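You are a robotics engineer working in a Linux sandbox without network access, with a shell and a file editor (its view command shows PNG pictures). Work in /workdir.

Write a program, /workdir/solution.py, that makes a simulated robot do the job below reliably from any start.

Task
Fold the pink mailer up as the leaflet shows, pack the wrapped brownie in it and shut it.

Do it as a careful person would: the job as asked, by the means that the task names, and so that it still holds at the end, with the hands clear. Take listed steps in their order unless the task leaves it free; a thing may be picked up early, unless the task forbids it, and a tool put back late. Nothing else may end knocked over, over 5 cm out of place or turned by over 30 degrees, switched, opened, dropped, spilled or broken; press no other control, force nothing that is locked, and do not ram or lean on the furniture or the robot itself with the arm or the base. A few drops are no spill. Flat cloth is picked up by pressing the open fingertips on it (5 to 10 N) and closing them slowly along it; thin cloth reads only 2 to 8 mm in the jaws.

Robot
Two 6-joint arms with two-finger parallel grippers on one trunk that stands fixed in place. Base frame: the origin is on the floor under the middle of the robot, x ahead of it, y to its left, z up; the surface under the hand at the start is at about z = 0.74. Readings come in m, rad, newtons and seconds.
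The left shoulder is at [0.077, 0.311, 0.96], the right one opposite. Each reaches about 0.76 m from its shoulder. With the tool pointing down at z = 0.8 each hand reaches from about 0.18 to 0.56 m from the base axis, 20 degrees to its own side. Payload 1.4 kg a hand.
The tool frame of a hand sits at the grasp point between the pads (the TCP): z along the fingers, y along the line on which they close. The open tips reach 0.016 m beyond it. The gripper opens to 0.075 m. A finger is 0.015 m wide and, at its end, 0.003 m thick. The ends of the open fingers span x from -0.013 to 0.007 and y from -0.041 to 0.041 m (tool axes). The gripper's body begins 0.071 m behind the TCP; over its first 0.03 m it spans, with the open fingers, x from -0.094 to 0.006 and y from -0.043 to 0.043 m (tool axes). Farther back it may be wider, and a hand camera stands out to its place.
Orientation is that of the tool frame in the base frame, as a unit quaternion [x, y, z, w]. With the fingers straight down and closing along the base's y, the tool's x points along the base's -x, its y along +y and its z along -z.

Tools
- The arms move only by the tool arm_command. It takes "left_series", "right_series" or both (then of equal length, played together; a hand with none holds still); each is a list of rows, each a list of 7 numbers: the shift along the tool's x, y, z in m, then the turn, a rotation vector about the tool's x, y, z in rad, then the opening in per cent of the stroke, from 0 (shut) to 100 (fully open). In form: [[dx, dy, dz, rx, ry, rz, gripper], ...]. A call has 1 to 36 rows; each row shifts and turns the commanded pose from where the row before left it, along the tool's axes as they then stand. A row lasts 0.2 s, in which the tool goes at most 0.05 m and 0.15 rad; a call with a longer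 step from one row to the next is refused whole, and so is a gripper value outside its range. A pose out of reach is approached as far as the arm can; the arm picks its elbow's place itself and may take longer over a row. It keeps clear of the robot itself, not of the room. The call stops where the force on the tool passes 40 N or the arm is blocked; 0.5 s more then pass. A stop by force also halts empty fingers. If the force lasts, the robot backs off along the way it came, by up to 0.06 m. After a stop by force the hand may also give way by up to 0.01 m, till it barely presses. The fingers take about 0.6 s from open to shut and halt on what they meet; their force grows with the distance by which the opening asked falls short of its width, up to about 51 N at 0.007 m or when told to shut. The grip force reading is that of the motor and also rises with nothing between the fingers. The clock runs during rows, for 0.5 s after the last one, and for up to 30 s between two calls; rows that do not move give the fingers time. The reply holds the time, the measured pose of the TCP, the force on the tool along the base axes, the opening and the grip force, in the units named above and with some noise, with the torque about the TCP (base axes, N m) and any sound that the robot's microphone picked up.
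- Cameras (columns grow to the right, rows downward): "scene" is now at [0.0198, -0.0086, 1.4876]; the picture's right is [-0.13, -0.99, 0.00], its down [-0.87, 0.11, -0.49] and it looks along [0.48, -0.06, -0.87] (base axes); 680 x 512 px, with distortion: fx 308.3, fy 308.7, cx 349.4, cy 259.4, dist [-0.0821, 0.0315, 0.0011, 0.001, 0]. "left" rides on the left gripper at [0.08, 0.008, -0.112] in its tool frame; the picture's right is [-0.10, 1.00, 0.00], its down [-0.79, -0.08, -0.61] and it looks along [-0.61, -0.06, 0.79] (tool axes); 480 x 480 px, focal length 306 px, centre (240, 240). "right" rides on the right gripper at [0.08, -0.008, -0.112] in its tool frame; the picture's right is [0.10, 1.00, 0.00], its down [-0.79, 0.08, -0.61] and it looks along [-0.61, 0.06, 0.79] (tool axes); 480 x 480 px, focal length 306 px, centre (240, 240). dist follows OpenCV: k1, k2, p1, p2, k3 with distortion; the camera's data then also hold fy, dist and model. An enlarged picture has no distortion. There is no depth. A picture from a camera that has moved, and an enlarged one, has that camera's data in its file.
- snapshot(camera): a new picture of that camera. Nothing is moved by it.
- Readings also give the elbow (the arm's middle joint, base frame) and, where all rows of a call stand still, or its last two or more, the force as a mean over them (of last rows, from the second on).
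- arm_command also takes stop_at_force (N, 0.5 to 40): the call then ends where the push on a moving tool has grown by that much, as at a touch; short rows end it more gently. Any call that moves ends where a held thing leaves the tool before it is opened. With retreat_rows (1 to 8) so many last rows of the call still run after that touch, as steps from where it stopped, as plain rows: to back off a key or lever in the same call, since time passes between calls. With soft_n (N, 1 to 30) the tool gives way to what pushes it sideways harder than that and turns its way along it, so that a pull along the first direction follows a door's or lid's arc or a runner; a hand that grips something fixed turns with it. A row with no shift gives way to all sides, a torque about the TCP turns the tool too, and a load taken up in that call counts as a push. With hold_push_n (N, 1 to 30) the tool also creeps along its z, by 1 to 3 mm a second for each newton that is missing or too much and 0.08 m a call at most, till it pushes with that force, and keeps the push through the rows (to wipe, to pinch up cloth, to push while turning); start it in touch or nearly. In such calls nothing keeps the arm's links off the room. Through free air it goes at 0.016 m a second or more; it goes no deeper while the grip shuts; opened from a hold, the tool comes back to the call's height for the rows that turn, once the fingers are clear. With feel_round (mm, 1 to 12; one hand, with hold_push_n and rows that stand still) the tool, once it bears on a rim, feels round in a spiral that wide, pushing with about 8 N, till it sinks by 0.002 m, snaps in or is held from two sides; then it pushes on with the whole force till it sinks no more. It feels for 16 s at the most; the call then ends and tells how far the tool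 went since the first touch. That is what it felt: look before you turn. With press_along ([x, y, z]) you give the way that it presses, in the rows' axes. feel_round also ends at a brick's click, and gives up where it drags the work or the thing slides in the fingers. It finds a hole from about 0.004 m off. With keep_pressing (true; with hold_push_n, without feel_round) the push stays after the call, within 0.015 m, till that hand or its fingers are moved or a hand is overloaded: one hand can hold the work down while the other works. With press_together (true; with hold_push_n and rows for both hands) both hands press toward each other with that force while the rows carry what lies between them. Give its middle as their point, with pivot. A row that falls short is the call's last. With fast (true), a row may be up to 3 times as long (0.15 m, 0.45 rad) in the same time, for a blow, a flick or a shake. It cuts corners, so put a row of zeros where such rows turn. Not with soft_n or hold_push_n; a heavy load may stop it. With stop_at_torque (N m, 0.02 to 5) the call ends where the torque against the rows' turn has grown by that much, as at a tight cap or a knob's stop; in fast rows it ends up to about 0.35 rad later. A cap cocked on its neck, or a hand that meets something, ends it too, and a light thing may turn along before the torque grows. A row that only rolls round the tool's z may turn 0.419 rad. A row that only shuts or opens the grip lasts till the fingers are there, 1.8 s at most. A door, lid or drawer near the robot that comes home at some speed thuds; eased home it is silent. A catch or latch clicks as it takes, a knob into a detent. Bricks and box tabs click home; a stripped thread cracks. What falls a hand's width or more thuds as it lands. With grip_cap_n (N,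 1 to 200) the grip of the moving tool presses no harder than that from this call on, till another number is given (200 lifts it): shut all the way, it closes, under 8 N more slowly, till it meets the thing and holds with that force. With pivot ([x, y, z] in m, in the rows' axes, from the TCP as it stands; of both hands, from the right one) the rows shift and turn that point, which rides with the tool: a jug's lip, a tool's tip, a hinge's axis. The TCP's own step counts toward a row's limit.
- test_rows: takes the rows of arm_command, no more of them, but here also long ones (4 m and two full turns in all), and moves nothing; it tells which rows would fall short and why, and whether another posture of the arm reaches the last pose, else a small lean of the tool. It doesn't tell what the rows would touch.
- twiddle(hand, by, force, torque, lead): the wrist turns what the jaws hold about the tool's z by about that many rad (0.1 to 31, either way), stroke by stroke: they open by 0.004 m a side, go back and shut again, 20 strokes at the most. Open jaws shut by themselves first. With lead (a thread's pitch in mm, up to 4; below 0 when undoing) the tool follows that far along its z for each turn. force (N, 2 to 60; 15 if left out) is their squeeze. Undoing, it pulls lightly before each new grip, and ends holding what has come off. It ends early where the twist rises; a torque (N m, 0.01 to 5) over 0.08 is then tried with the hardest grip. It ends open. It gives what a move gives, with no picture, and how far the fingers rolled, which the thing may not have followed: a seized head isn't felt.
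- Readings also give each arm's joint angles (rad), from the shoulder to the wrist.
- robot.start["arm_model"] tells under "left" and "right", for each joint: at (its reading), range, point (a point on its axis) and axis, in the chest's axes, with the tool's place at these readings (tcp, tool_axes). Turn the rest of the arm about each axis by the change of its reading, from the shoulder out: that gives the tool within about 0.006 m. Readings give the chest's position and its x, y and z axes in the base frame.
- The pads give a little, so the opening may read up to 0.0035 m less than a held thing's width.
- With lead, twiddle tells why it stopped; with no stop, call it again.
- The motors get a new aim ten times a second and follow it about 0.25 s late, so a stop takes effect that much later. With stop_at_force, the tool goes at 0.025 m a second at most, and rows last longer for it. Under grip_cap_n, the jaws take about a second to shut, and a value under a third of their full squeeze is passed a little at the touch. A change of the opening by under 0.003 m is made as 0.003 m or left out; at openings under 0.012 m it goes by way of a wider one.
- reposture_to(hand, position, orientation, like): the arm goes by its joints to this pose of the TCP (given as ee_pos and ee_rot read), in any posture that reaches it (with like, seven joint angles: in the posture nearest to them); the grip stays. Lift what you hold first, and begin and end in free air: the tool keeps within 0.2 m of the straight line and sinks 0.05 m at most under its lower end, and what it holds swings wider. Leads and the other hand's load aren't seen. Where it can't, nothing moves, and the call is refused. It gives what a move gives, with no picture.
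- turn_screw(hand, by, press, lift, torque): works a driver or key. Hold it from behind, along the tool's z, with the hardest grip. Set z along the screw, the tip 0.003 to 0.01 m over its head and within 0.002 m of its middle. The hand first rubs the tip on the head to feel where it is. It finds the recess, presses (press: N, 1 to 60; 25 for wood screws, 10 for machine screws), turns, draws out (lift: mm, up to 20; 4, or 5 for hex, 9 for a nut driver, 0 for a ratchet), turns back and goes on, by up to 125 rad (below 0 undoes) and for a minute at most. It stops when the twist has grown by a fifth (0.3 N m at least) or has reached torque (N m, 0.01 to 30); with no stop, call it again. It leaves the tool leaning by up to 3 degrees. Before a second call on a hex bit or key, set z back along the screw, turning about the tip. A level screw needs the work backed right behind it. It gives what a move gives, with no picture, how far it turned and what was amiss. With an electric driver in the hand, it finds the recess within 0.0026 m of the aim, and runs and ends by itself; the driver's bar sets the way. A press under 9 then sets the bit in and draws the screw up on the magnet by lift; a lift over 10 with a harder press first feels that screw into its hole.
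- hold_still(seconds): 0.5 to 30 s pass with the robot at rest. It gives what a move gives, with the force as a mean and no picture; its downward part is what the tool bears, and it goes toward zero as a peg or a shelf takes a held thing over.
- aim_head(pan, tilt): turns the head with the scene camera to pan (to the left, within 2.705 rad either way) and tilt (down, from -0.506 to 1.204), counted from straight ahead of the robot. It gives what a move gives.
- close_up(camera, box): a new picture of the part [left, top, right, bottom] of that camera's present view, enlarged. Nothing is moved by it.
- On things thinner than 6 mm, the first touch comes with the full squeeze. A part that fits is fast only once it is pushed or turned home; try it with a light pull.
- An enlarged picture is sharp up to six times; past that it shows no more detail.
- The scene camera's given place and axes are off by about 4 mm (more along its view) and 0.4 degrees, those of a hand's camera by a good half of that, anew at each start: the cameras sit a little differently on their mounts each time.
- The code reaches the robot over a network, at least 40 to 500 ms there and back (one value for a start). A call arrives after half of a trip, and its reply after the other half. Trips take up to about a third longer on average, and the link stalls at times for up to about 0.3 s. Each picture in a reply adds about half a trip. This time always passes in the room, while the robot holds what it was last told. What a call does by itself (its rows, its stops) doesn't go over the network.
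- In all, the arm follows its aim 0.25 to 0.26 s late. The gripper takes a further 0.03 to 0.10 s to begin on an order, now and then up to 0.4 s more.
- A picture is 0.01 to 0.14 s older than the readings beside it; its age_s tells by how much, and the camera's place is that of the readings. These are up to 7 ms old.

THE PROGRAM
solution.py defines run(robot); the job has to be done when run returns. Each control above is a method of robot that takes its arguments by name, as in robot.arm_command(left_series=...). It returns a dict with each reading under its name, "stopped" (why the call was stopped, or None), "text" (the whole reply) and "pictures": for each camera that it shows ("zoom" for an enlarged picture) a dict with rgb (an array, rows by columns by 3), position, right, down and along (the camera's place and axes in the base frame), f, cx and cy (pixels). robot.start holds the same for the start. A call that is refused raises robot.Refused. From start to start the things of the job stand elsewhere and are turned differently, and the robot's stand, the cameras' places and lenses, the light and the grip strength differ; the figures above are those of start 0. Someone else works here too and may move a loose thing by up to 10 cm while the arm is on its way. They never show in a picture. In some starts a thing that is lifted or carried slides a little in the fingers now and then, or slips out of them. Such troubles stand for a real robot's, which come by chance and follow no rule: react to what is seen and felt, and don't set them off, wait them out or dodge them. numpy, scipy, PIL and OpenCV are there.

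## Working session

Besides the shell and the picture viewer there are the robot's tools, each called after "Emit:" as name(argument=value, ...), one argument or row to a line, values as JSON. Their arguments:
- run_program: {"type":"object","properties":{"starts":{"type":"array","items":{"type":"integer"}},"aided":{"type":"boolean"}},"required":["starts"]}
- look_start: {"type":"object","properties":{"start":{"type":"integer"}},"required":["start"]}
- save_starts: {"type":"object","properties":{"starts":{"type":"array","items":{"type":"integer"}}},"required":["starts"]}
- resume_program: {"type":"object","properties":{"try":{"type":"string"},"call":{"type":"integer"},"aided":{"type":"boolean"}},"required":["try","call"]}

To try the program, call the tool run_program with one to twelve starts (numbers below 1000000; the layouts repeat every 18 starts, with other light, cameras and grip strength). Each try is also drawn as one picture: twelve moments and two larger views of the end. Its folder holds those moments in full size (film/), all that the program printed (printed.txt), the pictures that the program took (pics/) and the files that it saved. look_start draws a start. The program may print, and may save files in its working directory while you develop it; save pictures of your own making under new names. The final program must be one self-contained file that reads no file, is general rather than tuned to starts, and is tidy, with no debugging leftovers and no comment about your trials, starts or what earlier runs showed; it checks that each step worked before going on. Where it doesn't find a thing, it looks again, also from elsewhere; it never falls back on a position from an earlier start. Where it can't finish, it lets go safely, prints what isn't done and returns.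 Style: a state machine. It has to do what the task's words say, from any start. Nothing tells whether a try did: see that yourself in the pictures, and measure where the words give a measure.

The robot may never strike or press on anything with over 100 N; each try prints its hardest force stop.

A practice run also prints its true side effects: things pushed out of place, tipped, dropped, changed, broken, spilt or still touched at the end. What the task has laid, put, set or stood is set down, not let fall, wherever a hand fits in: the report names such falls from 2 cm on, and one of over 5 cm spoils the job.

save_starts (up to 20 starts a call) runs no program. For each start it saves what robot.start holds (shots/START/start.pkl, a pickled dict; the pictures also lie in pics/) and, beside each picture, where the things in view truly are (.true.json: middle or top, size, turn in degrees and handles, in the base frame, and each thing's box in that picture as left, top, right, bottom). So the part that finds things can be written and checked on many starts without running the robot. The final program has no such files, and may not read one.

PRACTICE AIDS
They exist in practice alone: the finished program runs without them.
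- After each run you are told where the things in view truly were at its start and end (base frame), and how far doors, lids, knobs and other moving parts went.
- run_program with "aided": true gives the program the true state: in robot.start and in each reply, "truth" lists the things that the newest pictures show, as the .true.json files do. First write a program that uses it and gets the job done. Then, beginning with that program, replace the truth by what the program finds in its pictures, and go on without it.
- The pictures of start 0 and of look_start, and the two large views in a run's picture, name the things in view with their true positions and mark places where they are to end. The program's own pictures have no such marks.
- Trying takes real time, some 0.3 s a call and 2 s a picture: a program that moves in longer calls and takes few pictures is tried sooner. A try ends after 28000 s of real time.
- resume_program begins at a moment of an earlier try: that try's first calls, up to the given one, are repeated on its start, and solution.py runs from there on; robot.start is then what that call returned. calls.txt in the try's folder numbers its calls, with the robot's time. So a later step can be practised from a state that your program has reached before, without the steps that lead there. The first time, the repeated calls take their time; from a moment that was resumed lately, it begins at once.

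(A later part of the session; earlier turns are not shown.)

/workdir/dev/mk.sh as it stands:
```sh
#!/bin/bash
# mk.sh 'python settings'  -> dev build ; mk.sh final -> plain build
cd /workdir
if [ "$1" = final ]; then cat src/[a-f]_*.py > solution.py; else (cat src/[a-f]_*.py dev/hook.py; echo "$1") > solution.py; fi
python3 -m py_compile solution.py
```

```bash
cd /workdir && sed -n 231,460p src/e_job.py
```

```text
        self.mailer.x = WORK_PLACE.copy()

    def scoop(self, arm, name, edge, lift):
        """Push an open finger against a flat flap's edge, and bend the flap up with this force till it stays up."""
        flap, own = "right " + name, f"{arm.name} {name}"

        def on_edge(angle, shift=(0, 0, 0)):
            return self.at(arm, on(flap, (*edge, 0.5), {flap: angle}) + shift - under * np.array([0.5, 0, 1]), lean, OPEN)

        def push(angle, inward, upward):
            return self.along(arm, turned(flap, (-inward, 0, upward), {flap: angle}))

        for more in (0, 1.5, 0.5, 2.5, 1.5):
            if self.mailer[own] > 9:
                break
            now = max(self.mailer[own], 0)
            under = on(flap, (*edge, 0), {flap: now})[2]      # room for the finger's end under the edge
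            lean = ramp(under, [1.5, 3], [10, 28]), ramp(self.mailer.x[0] + edge[1] * MM, [0.47, 0.52], [0, 8]), 0
            force = (5 + 1.3 * lift + more) * ramp(under, [1.5, 3], [1, 0.7])
            self.go(arm, Step(on_edge(now, (10, 0, 45)), 30, OPEN))
            self.place(arm, Step(on_edge(now, (6 + under, 0, 6.5)), 12))
            self.go(arm, Step(on_edge(now, (6 + under, 0, -0.5)), 3, push=-2 * Z, rows=3),
                    Step(on_edge(now, (-2, 0, -0.5)), 3, push=push(now, 2, -2)),
                    Step(on_edge(now), 3, push=push(now, force, -1.5), rows=3))
            self.go(arm, *[Step(on_edge(t), 10, push=push(t, force * ramp(t, [22, 43], [1, 0.65]), ramp(t - now, [0, 15], [0, lift])))
                           for t in np.linspace(now, 43, 7)[1:]])
            self.go(arm, Step(rows=2), Step(self.beside(arm, arm.goal, (20, 0, 12)), 10),
                    Step(self.at(arm, (edge[0] + 90, min(edge[1], 140), 80), (20, 15, 0), OPEN)))
            self.eyes.measure({own: 16})
        require(self.mailer[own] > 9, f"the {name} does not come up")

    def fold_ears(self, arm):
        for which in ("front", "back"):
            self.fold_ear(arm, which)

    def fold_ear(self, arm, which):
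        """Fold an ear in, and so much farther that it springs back to about square."""
        name, ear = f"{arm.name} {which} ear", f"right {which} ear"

        def step(angle, force):
            angles = {"front": 90, "back": self.mailer["back"], ear: angle}
            if which == "back":
                lean = [ramp(angle, [-35, 20, 90, 135], marks) for marks in ((45, 45, 45, 15), (8, 30, 30, 45), (0, 0, 0, 30))]
            else:
                lean = ramp(angle, [130, 165], [60, 65]), 3, 0
            point = on(ear, (123, 78 if which == "back" else -78, ramp(angle, [90, 165], [-4, -1])), angles)
            return Step(self.at(arm, point, lean), 12, 0, self.along(arm, turned(ear, (0, 0, force), angles)))

        for force in (1.1, 2, 3):
            if self.mailer[name] > 76:
                break
            first = min(self.mailer[name], 70) - 28
            near = self.beside(arm, step(first, 0).pose, (50, 0, 25))
            self.go(arm, Step(self.beside(arm, near, (20, -40 if which == "back" else 0, 15)), 25, 0), Step(near))
            self.glide(arm, step(first, 0))
            self.go(arm, *[step(angle, force) for angle in np.r_[np.linspace(first, 90, 9)[1:], np.linspace(90, 165, 7)[1:]]])
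            self.go(arm, *[step(angle, max(0, angle - 90) / 70) for angle in np.linspace(165, 70, 7)[1:]])
            self.leave(arm, (70, 0, 30))
            self.eyes.measure({"back": self.mailer["back"], f"{arm.name} front ear": 88, name: 88})
        require(self.mailer[name] > 76, f"the {name} does not stay in")

    def get_under_side(self, arm, holder):
        """Tilt the box with the holding hand, so that shut fingers get under the flat side flap."""
        name, lean, level = arm.name + " outer", (57, 15, 0), holder.goal
        self.go(arm, Step(self.at(arm, (235, -25, 40), lean), 25, 0))
        self.glide(arm, Step(self.at(arm, (228, -35, 4), lean), 10))
        tilt = turn_about(apply(self.mailer.frame, [-0.088 * arm.side, 0, 0]), -self.mailer.frame[:3, 1] * arm.side * 7 * DEG)
        self.go(holder, Step(rows=2), Step(shifted(tilt @ level, 0.003 * Z), 4, rows=4), Step(rows=2))
        self.go(arm, Step(self.at(arm, (185, -25, 4), lean), 8))
        self.go(holder, Step(level, 4, rows=4), Step(push=-5 * Z, rows=2))
        self.eyes.measure({"back": UPRIGHT, "front": 89, name: max(self.mailer[name], 8)})
        require(self.walls_up and holder.gap > 1.2, "the walls have slipped from the hand")
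        require(self.mailer[name] > 3, "the side flap did not come up")

    def roll_side(self, arm, holder):
        """Raise a side wall and roll its inner half over the ears, between the open fingers."""
        def step(outer, over):
            top = ramp(over, [0, 26, 113, 159, 180], [0, 13, 99, 99, 70])
            angles = {"right outer": outer, "right top": top, "right inner": over - top}
            point = on("right inner", (ramp(over, [30, 90], [185, 199]), -5, -1.5), angles)
            reach = point - on("right outer", (123.8, -5, -0.7), angles)      # from where the other finger bears
            out, gap = min(60, np.arctan2(reach[2], -reach[0]) / DEG), np.linalg.norm(reach)
            if over < 60:
                out, gap = ramp(outer, [0, 45], [57, 60]), ramp(outer + over, [40, 110], [0, 58])
            if out < -4:
                out, gap = -4, (60 - point[2]) * 0.07 - reach[0]
            point[2] = max(point[2], 4)
            push = turned("right inner", (0, 0, ramp(over, [10, 25, 90, 150, 165], [1.2, 3, 2.2, 2.2, 0])), angles)
            push = push * [ramp(over, [90, 115], [1, 0]), 1, 1] - Z * ramp(over, [105, 120, 150, 162], [0, 3, 3, 0])
            return Step(self.at(arm, point, (out, ramp(outer, [0, 60], [15, 30]), 0), -gap), 8, gap, self.along(arm, push))

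        def raising(outer):
            if curl < 45:
                return step(outer, max(curl, min(8, outer / 2)))
            angles = {"right outer": outer}               # once it is curled, only the outer half is pushed
            return Step(self.at(arm, on("right outer", (126, -5, -1.5), angles), (ramp(outer, [50, 90], [62, 42]), 30, 0), OPEN), 8, OPEN,
                        self.along(arm, turned("right outer", (0, 0, ramp(outer - first, [0, 20], [0, 4.5])), angles)))

        outer, top, inner = (self.mailer[name] for name in side(arm, LOCKED))
        first, curl = (0, 0) if outer < 20 else (outer - 14, max(top + inner - 15, 0))
        if outer < 20:
            self.get_under_side(arm, holder)
        else:
            entry = raising(first)
            self.go(arm, Step(backed(entry.pose, 70), 25, entry.grip))
            self.glide(arm, Step(entry.pose, 10, entry.grip))
        self.go(arm, *map(raising, np.linspace(first, 90, 10)), *[step(90, over) for over in range(20, 91, 10) if over > curl])
        self.go(arm, *[step(90, max(over, curl)) for over in range(100, 151, 10)])
        require(self.lag(arm) < 22, "the side wall does not roll over")
        self.go(arm, *[step(90, over) for over in (156, 162, 168, 174, 180, 180)])

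    def lock_side(self, arm):
        """Clamp the rolled wall and rock the hand inward: that draws the inner half down, till its tabs click into the floor."""
        before, push = self.hands.clicks, self.along(arm, (5.5, 0, -10))
        for out in (5, 7, 0, 7, -2, 7):
            self.go(arm, Step(self.at(arm, (85, 2, 20), (out, 32, 0)), 6, min(arm.grip, 18), rows=2), Step(rows=2))
            self.hands.grip(arm, 0)
            require(5 < arm.gap < 17, "the side wall is not between the fingers")
            rocked = turn_about(arm.tip[:3, 3], -self.mailer.frame[:3, 1] * arm.side * (out + 6) * DEG) @ arm.tip
            self.go(arm, Step(arm.tip, push=-10 * Z, rows=2), Step(rocked, 8, push=push), Step(push=push, rows=2))
            self.go(arm, Step(arm.tip, rows=2))
            self.hands.grip(arm, 20)
            if self.hands.clicks > before:
                self.mailer.angles.update(side(arm, LOCKED))
                return
        raise Trouble("the tabs did not click")

    def take_brownie(self, tilts):
        """Grip it gently, the hand tilted along it by one of these angles; returns its pose in the hand."""
        arm, place = self.right, on_table(self.eyes.brownie)
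        ways = sorted((place, place @ pose(R=rot(Z * np.pi))), key=lambda T: -T[:2, 0].sum())      # its camera away from the box, if it can
        for tilt, lying in itertools.product(tilts, ways):
            grasp = lying @ pose([-0.004, 0, 0.011], facing(-Z, -X) @ rot(-Y * tilt * DEG))
            if arm.reaches(grasp) and arm.reaches(backed(grasp, 70)):
                break
        else:
            raise Trouble("the brownie is out of reach")
        self.glide(arm, Step(backed(grasp, 70), 25, OPEN), Step())
        score, x = match_brownie(self.hand_picture(arm), self.eyes.brownie, 0.12, 0.002, self.eyes.brownie[2] + np.arange(-24, 25, 4) * DEG)
        require(score > 0.45 and (np.abs(x - self.eyes.brownie) < [0.012, 0.012, 13 * DEG]).all(), "the brownie is not where it was")
        self.place(arm, Step(backed(grasp, 40), 15))
        self.glide(arm, Step(grasp, 10))
        self.hands.grip(arm, 38, GENTLE)
        require(self.holds_brownie, "the fingers missed the brownie")
        self.in_hand, arm.load = inv(grasp) @ lying, WEIGHT

    @property
    def holds_brownie(self):
        return self.right.grip == 38 and 47 < self.right.gap < 58

    def set_brownie(self, x, height):
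        """Carry it at this height to x and set it down."""
        arm = self.right
        ends = [on_table(x + Z * turn) @ inv(self.in_hand) for turn in (0, np.pi)]
        end = min(ends, key=lambda T: (not arm.reaches(T), np.linalg.norm(gap6(arm.goal, T)[3:])))
        self.go(arm, Step(shifted(arm.goal, Z * (end[2, 3] + height - arm.goal[2, 3])), 8), Step(shifted(end, Z * height), 15))
        require(self.holds_brownie, "the brownie slipped")
        self.place(arm, Step(shifted(end, 0.004 * Z), 8))
        self.go(arm, Step(end, 3), Step(rows=2))
        self.hands.grip(arm, OPEN, GENTLE)
        self.go(arm, Step(backed(end, 70), 15))
        self.hands.grip(arm, OPEN)

    def bear_on(self, arm, step, stages, force, most, others=lambda value: {}, within=2.5):
        """Follow step(value, force) stage by stage, bearing on the card as hard as it needs; returns that force."""
        for values in stages:
            self.hands.move({arm: [step(value, force) for value in values], **others(values[-1])})
            direction = unit(step(values[-1], 2).push - step(values[-1], 1).push)
            while True:
                behind = (arm.goal[:3, 3] - arm.tip[:3, 3]) @ direction
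                more = 0.7 * arm.stiffness(direction) * behind
                if behind < within * MM or force == most:
                    force = float(np.clip(force + more, 0.5, most))
                    break
                force = min(force + max(more, 0.8), most)
                self.go(arm, *[step(values[-1], force)] * 2)
            require(behind < 0.015, "the card does not give way")
        return force

    def on_tuck(self, arm, lid, tuck, force, forward=0):
        """The near finger pushing on the tuck, and the far one, behind the lid, pushing that forward."""
        angles, lean = {"back": 90, "lid": lid, "tuck": tuck}, (42, ramp(tuck, [0, 112], [0, -6]), 90)
        depth = ramp(tuck, [20, 70], [268, 259]) - ramp(lid, [0, 15, 27], [0, 2, 5.5])
        point = on("tuck", (-15, depth, -ramp(tuck, [0, 60, 90, 110], [7, 4.5, 4, 3])), angles)
        gap = ramp(tuck, [0, 88, 96, 112], [30, 41, 41, 38.5])
        push = turned("tuck", force * Z, angles) + turned("lid", forward * Z, angles)
        return Step(self.at(arm, point, lean, -gap), 8, gap, self.along(arm, push))

    def lid_at(self, lid):
        return self.mailer.frame @ fold({"back": 90, "lid": lid})["lid"]

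    def on_lid(self, arm, lid, near, gap, force):
        """The far finger on the lid, near its front edge."""
        point = on("lid", (-15, 192, -3.5), {"back": 90, "lid": lid})
        return Step(self.at(arm, point, (42, near, 90), gap), 6, gap, force * self.lid_at(lid)[:3, 2])

    def squeeze_wing(self, arm):
        """Fold a wing right over onto the lid, so that it springs back to a little past square."""
        def step(angle):
            angles = {"back": 90, "right wing": angle}
            point = on("right wing", (ramp(angle, [90, 150], [116, 110]), 170, 0), angles) + Y * ramp(angle, [0, 70, 110], [4, 2.5, 0])
            gap = max(ramp(angle, [110, 140], [70, 58.5]) - point[1], 4)
            push = turned("right wing", (0, 0, ramp(angle, [0, 12], [0, 2.1])), angles)
            push *= ramp(angle, [140, 165], [1, 0]), ramp(angle, [110, 135], [1, 0]), 1
            return Step(self.at(arm, point, (ramp(angle, [60, 150], [60, 77]), 0, 90), -gap), 8, gap, self.along(arm, push))

        self.go(arm, Step(self.at(arm, (150, 60, 135), ON_LID), grip=8), Step(self.at(arm, (145, 72, 130), ON_LID)))
        self.glide(arm, step(-12))
        self.go(arm, *map(step, np.linspace(0, 90, 10)))
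        self.go(arm, *map(step, np.linspace(100, 165, 8)))
        self.hands.grip(arm, 0)
        require(4 < arm.gap < 12, f"the {arm.name} wing is not between the fingers")
        self.mailer.angles[arm.name + " wing"] = 172

    def release_wing(self, arm):
        self.hands.grip(arm, 12)
        self.go(arm, Step(self.at(arm, (46, 60, 114), (75, 0, 90), 66), 8, 66), Step(self.at(arm, (100, 62, 122), (68, 0, 90), 66), 12),
                Step(self.at(arm, (150, 58, 130), ON_LID, 66)))
        self.mailer.angles[arm.name + " wing"] = 103
```

```bash
cd /workdir && sed -n 1,230p src/f_states.py
```

```text
# --------------------------------------------------------------- the states

class Job(Bench):
    """The state machine. Each state does one step, checks it, and returns the next state."""

    def __init__(self, robot):
        super().__init__(robot)
        self.state, self.failed, self.setbacks = self.find_things, None, 0
        self.spot = None                              # where the brownie waits
        self.creased = self.packed = False

    def run(self):
        while self.state:
            self.advance()

    def advance(self):
        try:
            self.state = self.state()
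        except (Trouble, self.robot.Refused) as trouble:
            print(f"{self.state.__name__}: {trouble}")
            self.failed, self.setbacks = self.state.__name__, self.setbacks + 1
            self.state = self.recover if self.setbacks < SETBACKS else self.give_up if self.setbacks < SETBACKS + 2 else None

    def find_things(self):
        self.park(*self.hands.both)
        self.look_for("mailer", self.eyes.find_mailer)
        self.eyes.measure()
        self.eyes.true_up()
        self.look_for("brownie", self.eyes.find_brownie)
        self.eyes.map_table()
        return self.clear_brownie

    def brownie_spot(self):
        """A place for the brownie that is clear of the blank's way and of the hands' work: its own, if that will do."""
        goal = self.short_of_leaflet(FLAT_PLACE) if self.mailer["back"] < 30 else WORK_PLACE
        way = [shape for t in np.linspace(0, 1, 9) for shape in outlines(on_table(self.mailer.x + t * (goal - self.mailer.x)), self.mailer.angles)]
        room = self.eyes.table.room(way)
        spots = [np.array([x, y, SQUARE]) for x in np.arange(0.5, 0.551, 0.01) for y in np.arange(-0.36, -0.179, 0.01)]

        def cost(x):
            corners = block(on_table(x), 0.1, 0.06, 0)
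            return 5 * max(0, 0.03 - room(corners)) + np.linalg.norm(x[:2] - (0.52, -0.225))

        corners = block(on_table(self.eyes.brownie), *BROWNIE)
        if corners[:, 0].min() > 0.468 and corners[:, 1].max() < -0.135 and self.eyes.brownie[1] < -0.215 and room(corners) > 0.008:
            return self.eyes.brownie
        return min(spots, key=cost)

    def clear_brownie(self):
        self.look_for("brownie", self.eyes.find_brownie)
        self.spot = self.brownie_spot()
        if self.spot is self.eyes.brownie:
            return self.square_up
        if not self.right.known:
            require(self.calibrate([self.right], VIEWS[:5]), "the right hand's camera did not agree with the scene")
            return self.clear_brownie
        self.take_brownie((0, 12, -15, -28))
        self.set_brownie(self.spot, 0.012)
        self.park(self.right)
        require(self.eyes.brownie_near(self.spot), "the brownie is not where it was put")
        self.eyes.measure()
        return self.square_up

    def square_up(self):
        if self.mailer["back"] > 22:
            return self.bend_front if self.creased else self.raise_back
        self.drag_to(self.short_of_leaflet(FLAT_PLACE))
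        if min(self.left.known, self.right.known) < 6:
            self.park(*self.hands.both)
            self.eyes.measure()
            require(self.calibrate(self.hands.both, VIEWS), "the hands' cameras did not agree with the scene")
        return self.lift_wing

    def lift_wing(self):
        """Bend the left wing up, to get a finger under the lid."""
        if self.mailer["left wing"] > 9:
            return self.lift_lid
        self.hold_down(self.right, (50, 172), (12, 14, 0), 22)
        self.scoop(self.left, "wing", (126, 174), 3.8)
        self.leave(self.right, (20, -20, 40))
        return self.lift_lid

    def lift_lid(self):
        """Slide an open finger under the wing and the lid, and bend the back wall so that it stays off the table."""
        arm, holder, lean = self.left, self.right, (70, 0, 0)

        def step(angle, force):
            angles = {"back": angle}
            point = on("lid", (60, ramp(angle, [0, 70], [175, 150]), -2), angles)
            return Step(self.at(arm, np.maximum(point, (-999, -999, 3)), lean, OPEN), 10, OPEN,
                        self.along(arm, turned("lid", (0, 0, force), angles)))

        self.hold_down(holder, (45, -20), (35, ramp(self.mailer.x[0], [0.29, 0.34], [10, 25]), 90), 22, 45)
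        self.go(arm, Step(self.at(arm, (150, 175, 30), lean, OPEN), grip=OPEN))
        self.place(arm, Step(self.at(arm, (136, 175, 3.5), lean, OPEN), 10))
        self.go(arm, Step(self.at(arm, (100, 175, 3), lean, OPEN), 6, push=self.along(arm, -X)),
                Step(step(0, 0).pose, 4, push=self.along(arm, -2.5 * X)))
        self.go(arm, *[step(angle, 2.5) for angle in np.linspace(0, 72, 13)[1:]],
                *[step(angle, max(0, angle - 35) / 25) for angle in np.linspace(72, 18, 7)[1:]])
        self.leave(arm, (100, -20, 5))
        self.leave(holder, (0, 0, 30))
        self.eyes.measure({"back": 33})
        require(self.mailer["back"] > 22, "the lid did not come up")
        return self.raise_back

    def raise_back(self):
        """Swing the back wall so far over, and press it so, that it springs back only to upright."""
        arm, holder = self.left, self.right

        def step(angle, share=1.0):
            angles = {"back": angle, "lid": share * ramp(angle, [100, 125], [5, 0])}
            point = on("lid", (ramp(angle, [30, 120], [62, 50]), ramp(angle, [0, 90, 130], [168, 150, 106]), -4), angles)
            lean = ramp(angle, [0, 15, 50, 110], [57, 68, 72, 50]), ramp(angle, [90, 120], [0, -5]), 0
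            downward = ramp(angle, [50, 90, 120, 140, 155], [0, 0.5, 0.5, 0.28, 0.18])     # this keeps the blank from sliding
            push = turned("lid", (0, -downward, 1), angles) * share * ramp(angle, [100, 130, 140, 155], [1.3, 3.1, 3.8, 28])
            return Step(self.at(arm, point, lean), 12, 0, self.along(arm, push))

        self.hold_down(holder, (128, -15), (48, 0, 0), 19, 33)
        now = self.mailer["back"]
        entry = step(max(now - 14, 12), 0)
        self.go(arm, Step(self.beside(arm, entry.pose, (100, -25, 0)), 25, 0))
        self.glide(arm, entry)
        self.go(arm, *[step(angle, ramp(angle - now, [0, 30], [0, 1])) for angle in np.linspace(now - 7, 140, 22)[1:]])
        self.go(arm, *map(step, (143, 143, 146, 146, 149, 149, 152, 152)), *[step(155)] * 20)
        self.go(arm, step(155, 0.4), *[step(angle, ramp(angle, [85, 125], [0, 1])) for angle in np.linspace(140, 66, 13)])
        self.leave(arm, (110, 0, 0))
        self.leave(holder, (30, 0, 50))
        self.go(arm, Step(self.at(arm, (200, 0, 100), (45, 0, 0)), 30))
        self.eyes.measure({"back": 90, "left back ear": -22, "right back ear": -22})
        require(self.mailer["back"] > UPRIGHT - 1.5, "the back wall does not stay up")
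        self.creased = True
        return self.bend_front

    def bend_front(self):
        """Get a finger under the front wall by way of its ear, and bend the wall so that it stays off the table."""
        arm, holder, lean = self.right, self.left, (65, 0, 0)
        self.drag_to(WORK_PLACE)
        self.go(holder, Step(self.at(holder, (175, -45, 80), (45, 0, 90)), 25, 0), Step(self.at(holder, (40, -45, 60), (45, 0, 90)), 25))
        self.hold_down(holder, (30, -18), (45, 0, 90), 22, 30)
        if self.mailer["front"] > 18:
            return self.raise_front

        def step(angle, share=1.0):
            point = np.maximum(on("front", (70, -106, -2), {"front": angle}), (-999, -999, 3))
            push = turned("front", (0, 0, share * ramp(angle, [0, 10], [0, 6.5])), {"front": angle})
            lean = ramp(angle, [0, 15, 60], [65, 68, 62]), 0, ramp(angle, [15, 60], [0, -20])
            return Step(self.at(arm, point, lean, OPEN), 8, OPEN, self.along(arm, push))

        self.scoop(arm, "front ear", (137.4, -80), 1.1)
        self.go(arm, Step(self.at(arm, (158, -95, 30), lean, OPEN), grip=OPEN))
        self.place(arm, Step(self.at(arm, (146, -95, 4), lean, OPEN), 10))
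        self.go(arm, Step(self.at(arm, (92, -106, 3), lean, OPEN), 6, push=self.along(arm, -X)))
        self.go(arm, Step(self.at(arm, (72, -106, 3), lean, OPEN), 4, push=self.along(arm, -4 * X)))
        self.go(arm, *map(step, np.linspace(0, 30, 7)[1:]))
        self.hands.move({arm: [step(angle) for angle in np.linspace(30, 62, 6)[1:]], holder: [Step(push=self.along(holder, (0, -3, -22)), rows=4)]})
        self.go(arm, *[step(angle, max(0, angle - 30) / 32) for angle in np.linspace(62, 20, 5)[1:]])
        self.leave(arm, (90, 0, 25))
        self.eyes.measure({"front": 27, "right front ear": 17})
        require(self.mailer["front"] > 18, "the front wall does not stay off the table")
        return self.raise_front

    def raise_front(self):
        """Close the right hand on the front wall, so that it holds it upright."""
        arm = self.right

        def step(angle):
            u, v, w = on("front", (44, -114.5, 0), {"front": angle})
            gap = np.clip(-v - 45, 0, OPEN) if angle < 90 else 7
            return Step(self.at(arm, (u, v - 2 * (angle == 90), max(w - 26, 7)), ON_WALL, -gap), 8, gap,
                        self.along(arm, Y * ramp(angle, [15, 30, 70, 90], [0, 4, 3, 0])))

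        first = np.clip(self.mailer["front"] - 15, 15, 45)
        entry = self.beside(arm, step(first).pose, (0, -7, 0))
        self.hands.move({arm: [Step(self.beside(arm, entry, (60, 0, 70)), 25, OPEN)], self.left: [Step(push=self.along(self.left, (0, -3, -18)), rows=2)]})
        self.glide(arm, Step(entry, 8, step(first).grip))
        self.go(arm, *map(step, np.linspace(first, 60, 7)))
        self.go(arm, *map(step, (70, 80, 90)), Step(rows=2))
        self.hands.grip(arm, 0)
        self.go(arm, Step(push=-6 * Z, rows=2))
        require(1.2 < arm.gap < 5, "the front wall is not between the fingers")
        self.leave(self.left, (70, -12, 70))
        self.go(self.left, Step(self.at(self.left, (190, -30, 80), (50, 0, 30)), 25))
        self.eyes.measure({"back": self.mailer["back"], "front": 89})
        require(self.mailer["front"] > 78, "the front wall is not upright")
        if self.strayed(0.008, 4):
            self.slide_back(arm)
            self.go(arm, Step(push=-6 * Z, rows=2))
            self.eyes.measure({"back": self.mailer["back"], "front": 89})
        return self.fold_left_ears

    def fold_left_ears(self):
        """Fold them in, and take the front wall over from the right hand."""
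        self.fold_ears(self.left)
        self.pinch(self.left, (40, -56.5, 32), ON_WALL, 36)
        self.go(self.left, Step(push=-6 * Z, rows=2))
        self.let_go(self.right, 30)
        self.go(self.right, Step(self.at(self.right, (190, -40, 100), (50, 0, 30)), 25))
        self.eyes.measure({"back": self.mailer["back"], "front": 89})
        require(self.mailer["front"] > 78, "the front wall is not upright")
        return self.fold_right_ears

    def fold_right_ears(self):
        self.fold_ears(self.right)
        return self.set_back

    def set_back(self):
        """Stand the back wall so that its ears pass under the side wall's top, and the side wall passes the wing."""
        arm, aim = self.right, UPRIGHT

        def about_lid(angle):
            return self.at(arm, on("lid", (66, 150, 1.5), {"back": angle}), (65, 1, min(angle, 90)))

        if abs(self.mailer["back"] - UPRIGHT) > 2:
            entry = about_lid(self.mailer["back"] - 2)
            self.go(arm, Step(self.beside(arm, backed(entry, 100), (0, -4, 0)), 25, 60))
            self.glide(arm, Step(entry, 15))
            for _ in range(4):
                self.place(arm, Step(about_lid(aim), 8))
                self.hands.grip(arm, 0, GENTLE)
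                self.hands.grip(arm, 30)
                self.eyes.measure({"back": UPRIGHT})
                aim += UPRIGHT - self.mailer["back"]
                if abs(self.mailer["back"] - UPRIGHT) < 2:
                    break
            self.go(arm, Step(self.beside(arm, backed(arm.goal, 90), (0, 0, 0))))
        self.go(arm, Step(self.at(arm, (200, -10, 110), (40, 20, 20)), 25))
        self.eyes.measure({name: self.mailer[name] for name in ("back", "front", "right wing")})
        require(self.walls_up, "the walls do not stand upright")
```

```bash
cd /workdir && sed -n 231,440p src/f_states.py
```

```text
        return self.fold_right_side

    def fold_right_side(self):
        """Roll the side wall, lock it, and take the box over by it."""
        arm = self.right
        self.roll_side(arm, self.left)
        self.lock_side(arm)
        self.go(arm, Step(self.at(arm, (85, 5, 22), (0, 38, 0)), 6), Step(rows=2))
        self.hands.grip(arm, 0)
        self.go(arm, Step(push=-5 * Z, rows=2))
        self.let_go(self.left, 30)
        return self.flatten_wing

    def flatten_wing(self):
        """Bend the left wing back again, out of the side wall's way."""
        arm = self.left

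        def step(angle, force):
            angles = {"back": self.mailer["back"], "right wing": angle}
            return Step(self.at(arm, on("right wing", (113, 176, 9), angles), (ramp(angle, [10, 50], [35, 5]), 35, 0)), 8, 0,
                        self.along(arm, turned("right wing", (0, 0, -force), angles)))

        if self.right.grip or self.right.gap < 5:
            self.pinch(self.right, (85, 5, 22), (0, 38, 0), 30)
            self.go(self.right, Step(push=-5 * Z, rows=2))
        for last in (-26, -34, -42, None):
            self.go(arm, Step(self.at(arm, (190, -20, 110), (35, 35, 0)), 25, 0))
            self.eyes.measure({name: self.mailer[name] for name in ("back", "left wing", "left front ear", "left back ear")})
            if self.mailer["left wing"] < 2.5:
                return self.fold_left_side
            require(last, "the wing does not bend back")
            first = self.mailer["left wing"] + 22
            clear = self.beside(arm, step(first, 0).pose, (20, -35, 10))
            self.go(arm, Step(clear, 25), step(first, 0))
            self.go(arm, *[step(angle, ramp(first - angle, [20, 35], [0, 1.6])) for angle in np.linspace(first, last, 9)[1:]])
            self.go(arm, Step(self.beside(arm, step(20, 0).pose, (15, -10, 0)), 12))
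            self.mailer.angles["left wing"] = 0

    def fold_left_side(self):
        if self.mailer["left outer"] < 20:
            self.fold_ears(self.left)
        self.roll_side(self.left, self.right)
        self.lock_side(self.left)
        for arm in (self.right, self.left):
            self.let_go(arm, 24, 80)
            self.go(arm, Step(self.at(arm, (200, -30, 130), (30, 15, 60)), 25))
        self.eyes.measure({"left outer": 90, "right outer": 90})
        require(min(self.mailer["left outer"], self.mailer["right outer"]) > 80, "a side wall has sprung open")
        return self.pack

    def brownie_inside(self):
        return (np.abs(apply(inv(self.mailer.frame), np.r_[self.eyes.brownie[:2], TABLE_Z])[:2]) < (0.04, 0.035)).all()

    def pack(self):
        """Set the brownie on the box's floor."""
        arm, lean = self.right, (12, 18, 90)
        if self.strayed(0.02, 8):
            mover = self.left if self.mailer.x[1] > 0 else self.right
            self.pinch(mover, (85, -10, 40), (0, ramp(self.mailer.x[0], [0.3, 0.38], [15, 35]), 0), 34)
            self.slide_back(mover)
            self.let_go(mover, 24, 70)
            self.park(mover)
            self.eyes.measure()
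        self.park(arm)
        self.look_for("brownie", self.eyes.find_brownie)
        if not self.brownie_inside():
            self.take_brownie((12,))
            self.go(arm, Step(shifted(arm.goal, 0.015 * Z), 10), Step(self.at(arm, (215, -10, 35), lean), 15))
            self.eyes.measure()
            require(self.holds_brownie, "the brownie slipped")
            self.go(arm, Step(self.at(arm, (170, -15, 95), lean)), Step(self.at(arm, (4, -8, 92), lean)))
            require(self.holds_brownie, "the brownie slipped")
            self.place(arm, Step(self.at(arm, (4, 13, 26), lean), 10))
            self.go(arm, Step(self.at(arm, (4, 14, 22), lean), 3, rows=2))
            self.hands.grip(arm, 59, GENTLE)
            self.go(arm, Step(self.at(arm, (4, -8, 92), lean), 15), Step(self.at(arm, (170, -30, 120), (20, 10, 90)), 25))
            self.hands.grip(arm, 59)
            self.eyes.measure()
            require(self.eyes.brownie_near(self.mailer.x) and self.brownie_inside(), "the brownie is not in the box")
        self.packed = True
        return self.fold_wings

    def fold_wings(self):
        left, right = self.hands.both
        flat = self.mailer["left wing"] < 45
        self.go(left, Step(self.at(left, (170, 0, 140), (45, 0, 90)), 25, 38))
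        if flat:
            self.pinch(left, (50, 56.5, 115), ON_LID, 38)
        else:
            self.squeeze_wing(left)
        self.go(right, Step(self.at(right, (170, 0, 140), (45, 0, 90)), 25, 8))
        self.eyes.measure()
        self.squeeze_wing(right)
        if flat:
            self.hands.grip(left, 9)
            self.go(left, Step(self.at(left, (140, 57, 135), ON_LID)))
            self.squeeze_wing(left)
        self.release_wing(right)
        self.eyes.measure({"right wing": 103})
        require(self.mailer["right wing"] > 88, "the wing does not stay in")
        return self.shut_lid

    def shut_lid(self):
        """Fold the tuck over, and swing the lid down by it, so that it enters behind the front wall."""
        arm, holder, lean = self.right, self.left, (55, -2, 0)
        entry = self.on_tuck(arm, 0, -15, 0)
        self.go(arm, Step(self.at(arm, (150, 60, 190), (50, 3, 90)), 25, 30), Step(self.beside(arm, entry.pose, (120, 0, -10))))
        self.glide(arm, entry)
        self.bear_on(arm, lambda t, force: self.on_tuck(arm, 0, t, force * min(1, t / 12)),
                     [(0, 8, 16, 24), (32, 40, 48), (56, 64, 72), (80, 88, 96), (104, 112)], 4, 16,
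                     lambda t: {holder: [Step(push=self.along(holder, 3 * max(0, np.cos(t * DEG)) * Y), rows=3)]})
        require(self.lag(arm) < 18, "the tuck did not fold")
        self.release_wing(holder)
        self.mailer.angles["tuck"] = 114
        self.eyes.measure()
        self.go(holder, Step(self.at(holder, (150, 85, 100), (55, 0, 45)), grip=0), Step(self.at(holder, (110, 90, 40), lean)),
                Step(self.at(holder, (10, 76, 12), lean)))
        self.place(holder, Step(self.at(holder, (10, 64.5, 6), lean), 6))
        self.go(holder, Step(self.at(holder, (10, 64.5, 2), lean), 3, push=-10 * Z, rows=3))
        self.eyes.measure()
        self.bear_on(arm, lambda lid, force: self.on_tuck(arm, lid, 114, 4.8, force), [(5, 10, 15), (20, 24, 27)], 3, 6, within=5)
        self.hands.grip(arm, 0, 7)
        require(25 < arm.gap < 47 and self.lag(arm) < 14, "the lid and its tuck are not between the fingers")
        held = inv(self.lid_at(27)) @ arm.tip

        def swing(lid, force):
            return Step(self.lid_at(lid) @ held, 6, push=self.lid_at(lid)[:3, :3] @ (0, -4, force))

        self.go(arm, *[swing(27, 1.5)] * 2)
        force = self.bear_on(arm, swing, [(32, 37, 42, 47, 52), (57, 62), (66, 70)], 1.5, 6, within=4)
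        require(self.lag(arm) < 14 and arm.gap > 18, "the tuck did not go in")
        arm.grip = arm.gap
        self.go(arm, self.on_lid(arm, 73, 25, 50, force), self.on_lid(arm, 76, 5, 60, min(force, 4)))
        self.hands.grip(arm, 60)
        self.go(arm, self.on_lid(arm, 90, 5, 60, 6), self.on_lid(arm, 90, 5, 60, 12), Step(push=-12 * Z, rows=3))
        self.leave(arm, (30, 0, 70))
        self.leave(holder, (90, 30, 40))
        return self.check_shut

    def check_shut(self):
        self.park(*self.hands.both)
        self.eyes.measure(SHUT, AJAR)
        require(self.mailer["lid"] > 86, "the lid is not shut")
        print("The brownie is packed and the mailer is shut.")

    def free_hands(self, *arms):
        """Set down what is held, let go, and get clear."""
        for arm in self.hands.both:
            arm.goal, arm.push = arm.tip, np.zeros(3)
        if self.holds_brownie:
            self.set_brownie(self.spot, max(0.012, self.right.goal[2, 3] - TABLE_Z))
        for arm in arms:
            if arm.goal[2, 3] < TABLE_Z + 0.25 and abs(arm.goal[1, 3] - self.mailer.x[1]) < 0.27:
                self.let_go(arm, min(arm.gap + 18, OPEN), 80)
            self.park(arm)

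    def recover(self):
        """Let go, see how far the job has got, and take it up from there."""
        def sides(arm, **others):
            return [{**side(arm, shape), **others} for shape in (FLAT, RAISED, CURLED, LOCKED)]

        def standing(*names):
            return {name: self.mailer[name] for name in names}

        left, right = self.hands.both
        if self.failed in ("fold_right_ears", "set_back", "fold_right_side") and self.mailer["right outer"] < 85 and 1.2 < left.gap < 5:
            self.free_hands(right)
            self.go(left, Step(push=-6 * Z, rows=2))
            self.eyes.measure(*sides(right, **standing("front", "back")))
            self.eyes.measure(standing("right front ear", "right back ear"))
            require(self.mailer["front"] > 80 > self.mailer["right outer"], "the side cannot be rolled again as it is")
            return self.fold_right_ears if self.mailer["right outer"] < 20 else self.set_back
        self.free_hands(left, right)
        if self.eyes.table is None:
            return self.find_things
        if self.packed:
            wings = {name: min(self.mailer[name], 103) for name in ("left wing", "right wing")}
            self.eyes.measure({**wings, "lid": 0, "tuck": min(self.mailer["tuck"], 56)}, SHUT, AJAR)
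            return self.check_shut if self.mailer["lid"] > 86 else self.reopen_lid if self.mailer["lid"] > 8 else self.fold_wings
        if self.mailer["right outer"] > 85:
            self.eyes.measure(*sides(left))
            return self.pack if self.mailer["left outer"] > 80 else self.flatten_wing
        walls = {"front": min(self.mailer["front"], 50), **standing("back", "left wing")}
        self.eyes.measure(*(sides(right, **walls) if self.walls_up else [walls, {**walls, "back": 80}]))
        if self.mailer["right outer"] > 80:
            return self.flatten_wing
        self.eyes.measure(standing(*(name for name in NAMES if "ear" in name)))
        return self.clear_brownie

    def reopen_lid(self):
        raise Trouble("the lid is ajar")

    def give_up(self):
        undone = ["fold the mailer up"] * (self.mailer["left outer"] < 80) + ["pack the brownie"] * (not self.packed) + ["shut the mailer"]
        print("Not done: " + ", ".join(undone) + ".")
        self.free_hands(*self.hands.both)


def run(robot):
    Job(robot).run()
```

```bash
cd /workdir && dev/mk.sh 'MAXSET=3' && ls
```

```text
__pycache__
dev
old
pics
runs
shots
solution.py
src
start0
state
view
```

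Emit:
run_program(
  starts=[6,8,13],
  aided=true,
)

```text
start 6: the program ran to its end; ended at 871 s after 338 calls; force stops 0; side effects: none; picture: runs/090_start6/film.png
truly, at the start (base frame, m): pink mailer middle [0.421, 0.089, 0.741], turned -58.0 degrees; wrapped brownie middle [0.394, -0.152, 0.754], turned 127.0 degrees; pink mailer inside top [0.425, 0.091, 0.743], turned -58.0 degrees; pink mailer right front ear middle [0.407, -0.048, 0.741], turned to -0.0 degrees (shut 90.0, open 0.0); pink mailer front wall middle [0.349, 0.044, 0.741], turned to 0.0 degrees (shut 90.0, open 0.0); pink mailer left front ear middle [0.292, 0.138, 0.741], turned to -0.0 degrees (shut 90.0, open 0.0); pink mailer left wall top middle [0.342, 0.217, 0.741], turned to 0.0 degrees (shut 90.0, open 0.0); pink mailer left inner wall middle [0.325, 0.244, 0.741], turned to 0.0 degrees (shut 90.0, open 0.0); pink mailer left outer wall middle [0.359, 0.189, 0.741], turned to -0.0 degrees (shut 90.0, open 0.0); pink mailer right outer wall middle [0.483, -0.011, 0.741], turned to -0.0 degrees (shut 90.0, open 0.0); pink mailer right wall top middle [0.5, -0.038, 0.741], turned to 0.0 degrees (shut 90.0, open 0.0); pink mailer right inner wall middle [0.517, -0.065, 0.741], turned to 0.0 degrees (shut 90.0, open 0.0); pink mailer left back ear middle [0.435, 0.227, 0.741], turned to 0.0 degrees (shut 90.0, open 0.0); pink mailer back wall middle [0.494, 0.134, 0.741], turned to -0.0 degrees (shut 90.0, open 0.0); pink mailer right back ear middle [0.551, 0.04, 0.741], turned to 0.0 degrees (shut 90.0, open 0.0); pink mailer left lid wing middle [0.514, 0.263, 0.741], turned to 0.0 degrees (shut 90.0, open 0.0)
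truly, at the end (base frame, m): pink mailer middle [0.414, -0.003, 0.741], turned -86.0 degrees; wrapped brownie middle [0.426, 0.001, 0.757], turned 90.0 degrees; pink mailer inside top [0.418, -0.002, 0.743], turned -86.0 degrees; pink mailer tuck flap middle [0.472, 0.002, 0.935], turned to -0.7 degrees (shut 90.0, open 0.0); pink mailer right lid wing middle [0.456, -0.072, 0.856], turned to 103.4 degrees (shut 90.0, open 0.0); pink mailer lid middle [0.471, 0.002, 0.854], turned to -0.7 degrees (shut 90.0, open 0.0); pink mailer right wall top middle [0.42, -0.088, 0.8], turned to 84.9 degrees (shut 90.0, open 0.0); pink mailer right back ear middle [0.452, -0.085, 0.769], turned to 89.5 degrees (shut 90.0, open 0.0); pink mailer right inner wall middle [0.42, -0.084, 0.772], turned to 94.4 degrees (shut 90.0, open 0.0); pink mailer right outer wall middle [0.42, -0.091, 0.771], turned to 89.5 degrees (shut 90.0, open 0.0); pink mailer left lid wing middle [0.445, 0.072, 0.856], turned to 103.4 degrees (shut 90.0, open 0.0); pink mailer back wall middle [0.47, 0.002, 0.771], turned to 89.9 degrees (shut 90.0, open 0.0); pink mailer right front ear middle [0.388, -0.09, 0.769], turned to 89.5 degrees (shut 90.0, open 0.0); pink mailer front wall middle [0.357, -0.007, 0.77], turned to 89.5 degrees (shut 90.0, open 0.0); pink mailer left wall top middle [0.407, 0.082, 0.8], turned to 85.2 degrees (shut 90.0, open 0.0); pink mailer left back ear middle [0.439, 0.085, 0.769], turned to 89.5 degrees (shut 90.0, open 0.0)
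truly, parts that move: pink mailer right front ear turns from 90 (shut) to 0 (open) degrees: -0 at the start, -0 to 172 on the way, 89.5 at the end; pink mailer front wall turns from 90 (shut) to 0 (open) degrees: 0 at the start, 0 to 89.7 on the way, 89.5 at the end; pink mailer left front ear turns from 90 (shut) to 0 (open) degrees: -0 at the start, -0 to 172 on the way, 89.5 at the end; pink mailer left wall top turns from 90 (shut) to 0 (open) degrees: 0 at the start, 0 to 99.4 on the way, 85.2 at the end; pink mailer left inner wall turns from 90 (shut) to 0 (open) degrees: 0 at the start, -0.1 to 108.9 on the way, 94 at the end; pink mailer left outer wall turns from 90 (shut) to 0 (open) degrees: -0 at the start, -0.1 to 90.5 on the way, 89.5 at the end; pink mailer right outer wall turns from 90 (shut) to 0 (open) degrees: -0 at the start, -0.1 to 90.5 on the way, 89.5 at the end; pink mailer right wall top turns from 90 (shut) to 0 (open) degrees: 0 at the start, 0 to 99.3 on the way, 84.9 at the end
shut_lid: the right hand cannot reach [0.5 0.  0.9]
recover: the right hand cannot reach [ 0.5 -0.1  1. ]
recover: the right hand cannot reach [ 0.5 -0.1  1. ]
find_thin@0 clear_bro@8 clear_bro@20 square_up@39 lift_wing@90 lift_lid@104 raise_bac@117 bend_fron@130 raise_fro@166 fold_left@175 fold_righ@196 set_back@208 fold_righ@218 flatten_w@246 fold_left@253 pack@284 fold_wing@306 shut_lid@328 recover@329 recover@335 recover@338 338

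start 8: the program ran to its end; ended at 933 s after 378 calls; force stops 0; side effects: none; picture: runs/090_start8/film.png
truly, at the start (base frame, m): pink mailer middle [0.346, 0.251, 0.741], turned -116.0 degrees; wrapped brownie middle [0.334, -0.067, 0.754], turned 96.0 degrees; pink mailer inside top [0.35, 0.249, 0.743], turned -116.0 degrees; pink mailer right inner wall middle [0.266, 0.088, 0.741], turned to 0.0 degrees (shut 90.0, open 0.0); pink mailer right wall top middle [0.28, 0.117, 0.741], turned to 0.0 degrees (shut 90.0, open 0.0); pink mailer right outer wall middle [0.294, 0.146, 0.741], turned to -0.0 degrees (shut 90.0, open 0.0); pink mailer left front ear middle [0.32, 0.387, 0.741], turned to -0.0 degrees (shut 90.0, open 0.0); pink mailer right back ear middle [0.373, 0.115, 0.741], turned to 0.0 degrees (shut 90.0, open 0.0); pink mailer front wall middle [0.27, 0.289, 0.741], turned to 0.0 degrees (shut 90.0, open 0.0); pink mailer right front ear middle [0.222, 0.19, 0.741], turned to -0.0 degrees (shut 90.0, open 0.0); pink mailer left outer wall middle [0.398, 0.356, 0.741], turned to -0.0 degrees (shut 90.0, open 0.0); pink mailer right lid wing middle [0.455, 0.088, 0.741], turned to 0.0 degrees (shut 90.0, open 0.0); pink mailer left wall top middle [0.413, 0.386, 0.741], turned to 0.0 degrees (shut 90.0, open 0.0); pink mailer left inner wall middle [0.427, 0.414, 0.741], turned to 0.0 degrees (shut 90.0, open 0.0); pink mailer back wall middle [0.423, 0.213, 0.741], turned to -0.0 degrees (shut 90.0, open 0.0); pink mailer left back ear middle [0.47, 0.312, 0.741], turned to 0.0 degrees (shut 90.0, open 0.0)
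truly, at the end (base frame, m): pink mailer middle [0.412, -0.01, 0.741], turned -87.0 degrees; wrapped brownie middle [0.427, -0.009, 0.757], turned 90.0 degrees; pink mailer inside top [0.416, -0.01, 0.743], turned -87.0 degrees; pink mailer right wall top middle [0.416, -0.095, 0.8], turned to 86.9 degrees (shut 90.0, open 0.0); pink mailer right front ear middle [0.384, -0.097, 0.769], turned to 89.5 degrees (shut 90.0, open 0.0); pink mailer left wall top middle [0.408, 0.075, 0.8], turned to 85.4 degrees (shut 90.0, open 0.0); pink mailer right outer wall middle [0.416, -0.099, 0.771], turned to 89.5 degrees (shut 90.0, open 0.0); pink mailer left front ear middle [0.376, 0.073, 0.769], turned to 89.5 degrees (shut 90.0, open 0.0); pink mailer right inner wall middle [0.416, -0.092, 0.771], turned to 92.3 degrees (shut 90.0, open 0.0); pink mailer left outer wall middle [0.408, 0.078, 0.771], turned to 89.5 degrees (shut 90.0, open 0.0); pink mailer right lid wing middle [0.416, -0.082, 0.776], turned to 103.2 degrees (shut 90.0, open 0.0); pink mailer left inner wall middle [0.408, 0.071, 0.772], turned to 93.9 degrees (shut 90.0, open 0.0); pink mailer left lid wing middle [0.409, 0.062, 0.776], turned to 103.3 degrees (shut 90.0, open 0.0); pink mailer right back ear middle [0.447, -0.094, 0.769], turned to 89.5 degrees (shut 90.0, open 0.0); pink mailer front wall middle [0.355, -0.013, 0.77], turned to 89.3 degrees (shut 90.0, open 0.0); pink mailer tuck flap middle [0.358, -0.013, 0.769], turned to 88.0 degrees (shut 90.0, open 0.0)
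truly, parts that move: pink mailer right inner wall turns from 90 (shut) to 0 (open) degrees: 0 at the start, 0 to 108.8 on the way, 92.3 at the end; pink mailer right wall top turns from 90 (shut) to 0 (open) degrees: 0 at the start, 0 to 99.4 on the way, 86.9 at the end; pink mailer right outer wall turns from 90 (shut) to 0 (open) degrees: -0 at the start, -0.1 to 90.5 on the way, 89.5 at the end; pink mailer left front ear turns from 90 (shut) to 0 (open) degrees: -0 at the start, -0 to 172 on the way, 89.5 at the end; pink mailer right back ear turns from 90 (shut) to 0 (open) degrees: 0 at the start, -47.9 to 167.2 on the way, 89.5 at the end; pink mailer front wall turns from 90 (shut) to 0 (open) degrees: 0 at the start, 0 to 90.6 on the way, 89.3 at the end; pink mailer right front ear turns from 90 (shut) to 0 (open) degrees: -0 at the start, -0 to 172 on the way, 89.5 at the end; pink mailer left outer wall turns from 90 (shut) to 0 (open) degrees: -0 at the start, -0.3 to 90.5 on the way, 89.5 at the end
The brownie is packed and the mailer is shut.
find_thin@0 clear_bro@8 clear_bro@22 square_up@43 lift_wing@94 lift_lid@106 raise_bac@117 bend_fron@130 raise_fro@166 fold_left@178 fold_righ@199 set_back@211 fold_righ@229 flatten_w@256 fold_left@263 pack@294 fold_wing@318 shut_lid@340 check_shu@375 378

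start 13: the program ran to its end; ended at 382 s after 142 calls; force stops 0; side effects: mailer back is still touched; mailer lid is still touched; mailer flap is still touched; mailer right side is still touched; picture: runs/090_start13/film.png
truly, at the start (base frame, m): pink mailer middle [0.307, 0.13, 0.741], turned -82.0 degrees; wrapped brownie middle [0.398, -0.175, 0.754], turned 126.0 degrees; pink mailer inside top [0.311, 0.13, 0.743], turned -82.0 degrees; pink mailer left back ear middle [0.374, 0.251, 0.741], turned to 0.0 degrees (shut 90.0, open 0.0); pink mailer left wall top middle [0.285, 0.278, 0.741], turned to 0.0 degrees (shut 90.0, open 0.0); pink mailer left outer wall middle [0.29, 0.246, 0.741], turned to -0.0 degrees (shut 90.0, open 0.0); pink mailer left inner wall middle [0.281, 0.31, 0.741], turned to 0.0 degrees (shut 90.0, open 0.0); pink mailer left lid wing middle [0.461, 0.251, 0.741], turned to 0.0 degrees (shut 90.0, open 0.0); pink mailer right inner wall middle [0.333, -0.05, 0.741], turned to 0.0 degrees (shut 90.0, open 0.0); pink mailer back wall middle [0.392, 0.142, 0.741], turned to -0.0 degrees (shut 90.0, open 0.0); pink mailer right wall top middle [0.328, -0.019, 0.741], turned to 0.0 degrees (shut 90.0, open 0.0); pink mailer right outer wall middle [0.324, 0.013, 0.741], turned to -0.0 degrees (shut 90.0, open 0.0); pink mailer left front ear middle [0.208, 0.226, 0.741], turned to -0.0 degrees (shut 90.0, open 0.0); pink mailer lid middle [0.475, 0.154, 0.741], turned to -0.0 degrees (shut 90.0, open 0.0); pink mailer right front ear middle [0.239, 0.009, 0.741], turned to -0.0 degrees (shut 90.0, open 0.0); pink mailer right back ear middle [0.406, 0.033, 0.741], turned to 0.0 degrees (shut 90.0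, open 0.0)
truly, at the end (base frame, m): pink mailer middle [0.271, 0.002, 0.741], turned -86.0 degrees; wrapped brownie middle [0.506, -0.203, 0.754], turned 90.0 degrees; pink mailer inside top [0.275, 0.002, 0.743], turned -86.0 degrees; pink mailer right wall top middle [0.281, -0.148, 0.741], turned to 1.2 degrees (shut 90.0, open 0.0); pink mailer right outer wall middle [0.279, -0.115, 0.741], turned to -0.1 degrees (shut 90.0, open 0.0); pink mailer right inner wall middle [0.283, -0.179, 0.742], turned to -0.0 degrees (shut 90.0, open 0.0); pink mailer left back ear middle [0.302, 0.114, 0.762], turned to -10.3 degrees (shut 90.0, open 0.0); pink mailer right back ear middle [0.316, -0.105, 0.762], turned to -10.3 degrees (shut 90.0, open 0.0); pink mailer left lid wing middle [0.227, 0.096, 0.805], turned to 20.4 degrees (shut 90.0, open 0.0); pink mailer back wall middle [0.305, 0.004, 0.76], turned to 141.7 degrees (shut 90.0, open 0.0); pink mailer left outer wall middle [0.264, 0.119, 0.741], turned to 0.0 degrees (shut 90.0, open 0.0); pink mailer right lid wing middle [0.244, -0.098, 0.811], turned to 0.4 degrees (shut 90.0, open 0.0); pink mailer right front ear middle [0.194, -0.113, 0.742], turned to 1.4 degrees (shut 90.0, open 0.0); pink mailer lid middle [0.238, 0.0, 0.81], turned to 1.8 degrees (shut 90.0, open 0.0); pink mailer left wall top middle [0.262, 0.152, 0.742], turned to 0.9 degrees (shut 90.0, open 0.0); pink mailer left front ear middle [0.18, 0.106, 0.742], turned to 0.0 degrees (shut 90.0, open 0.0)
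truly, parts that move: pink mailer left back ear turns from 90 (shut) to 0 (open) degrees: 0 at the start, -10.3 to 0.1 on the way, -10.3 at the end; pink mailer left wall top turns from 90 (shut) to 0 (open) degrees: 0 at the start, 0 to 1 on the way, 0.9 at the end; pink mailer left outer wall turns from 90 (shut) to 0 (open) degrees: -0 at the start, -0.1 to -0 on the way, 0 at the end; pink mailer left inner wall turns from 90 (shut) to 0 (open) degrees: 0 at the start, 0 to 0 on the way, -0 at the end; pink mailer left lid wing turns from 90 (shut) to 0 (open) degrees: 0 at the start, 0 to 45.2 on the way, 20.4 at the end; pink mailer right inner wall turns from 90 (shut) to 0 (open) degrees: 0 at the start, 0 to 0 on the way, -0 at the end; pink mailer back wall turns from 90 (shut) to 0 (open) degrees: -0 at the start, -0 to 141.7 on the way, 141.7 at the end; pink mailer right wall top turns from 90 (shut) to 0 (open) degrees: 0 at the start, 0 to 1.3 on the way, 1.2 at the end
clear_brownie: the fingers missed the brownie
recover: the left hand cannot reach [0.3 0.3 1. ]
raise_back: a pose was out of reach
find_thin@0 clear_bro@8 clear_bro@22 recover@31 recover@33 clear_bro@41 square_up@60 lift_wing@106 lift_lid@117 raise_bac@132 recover@142 142
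```

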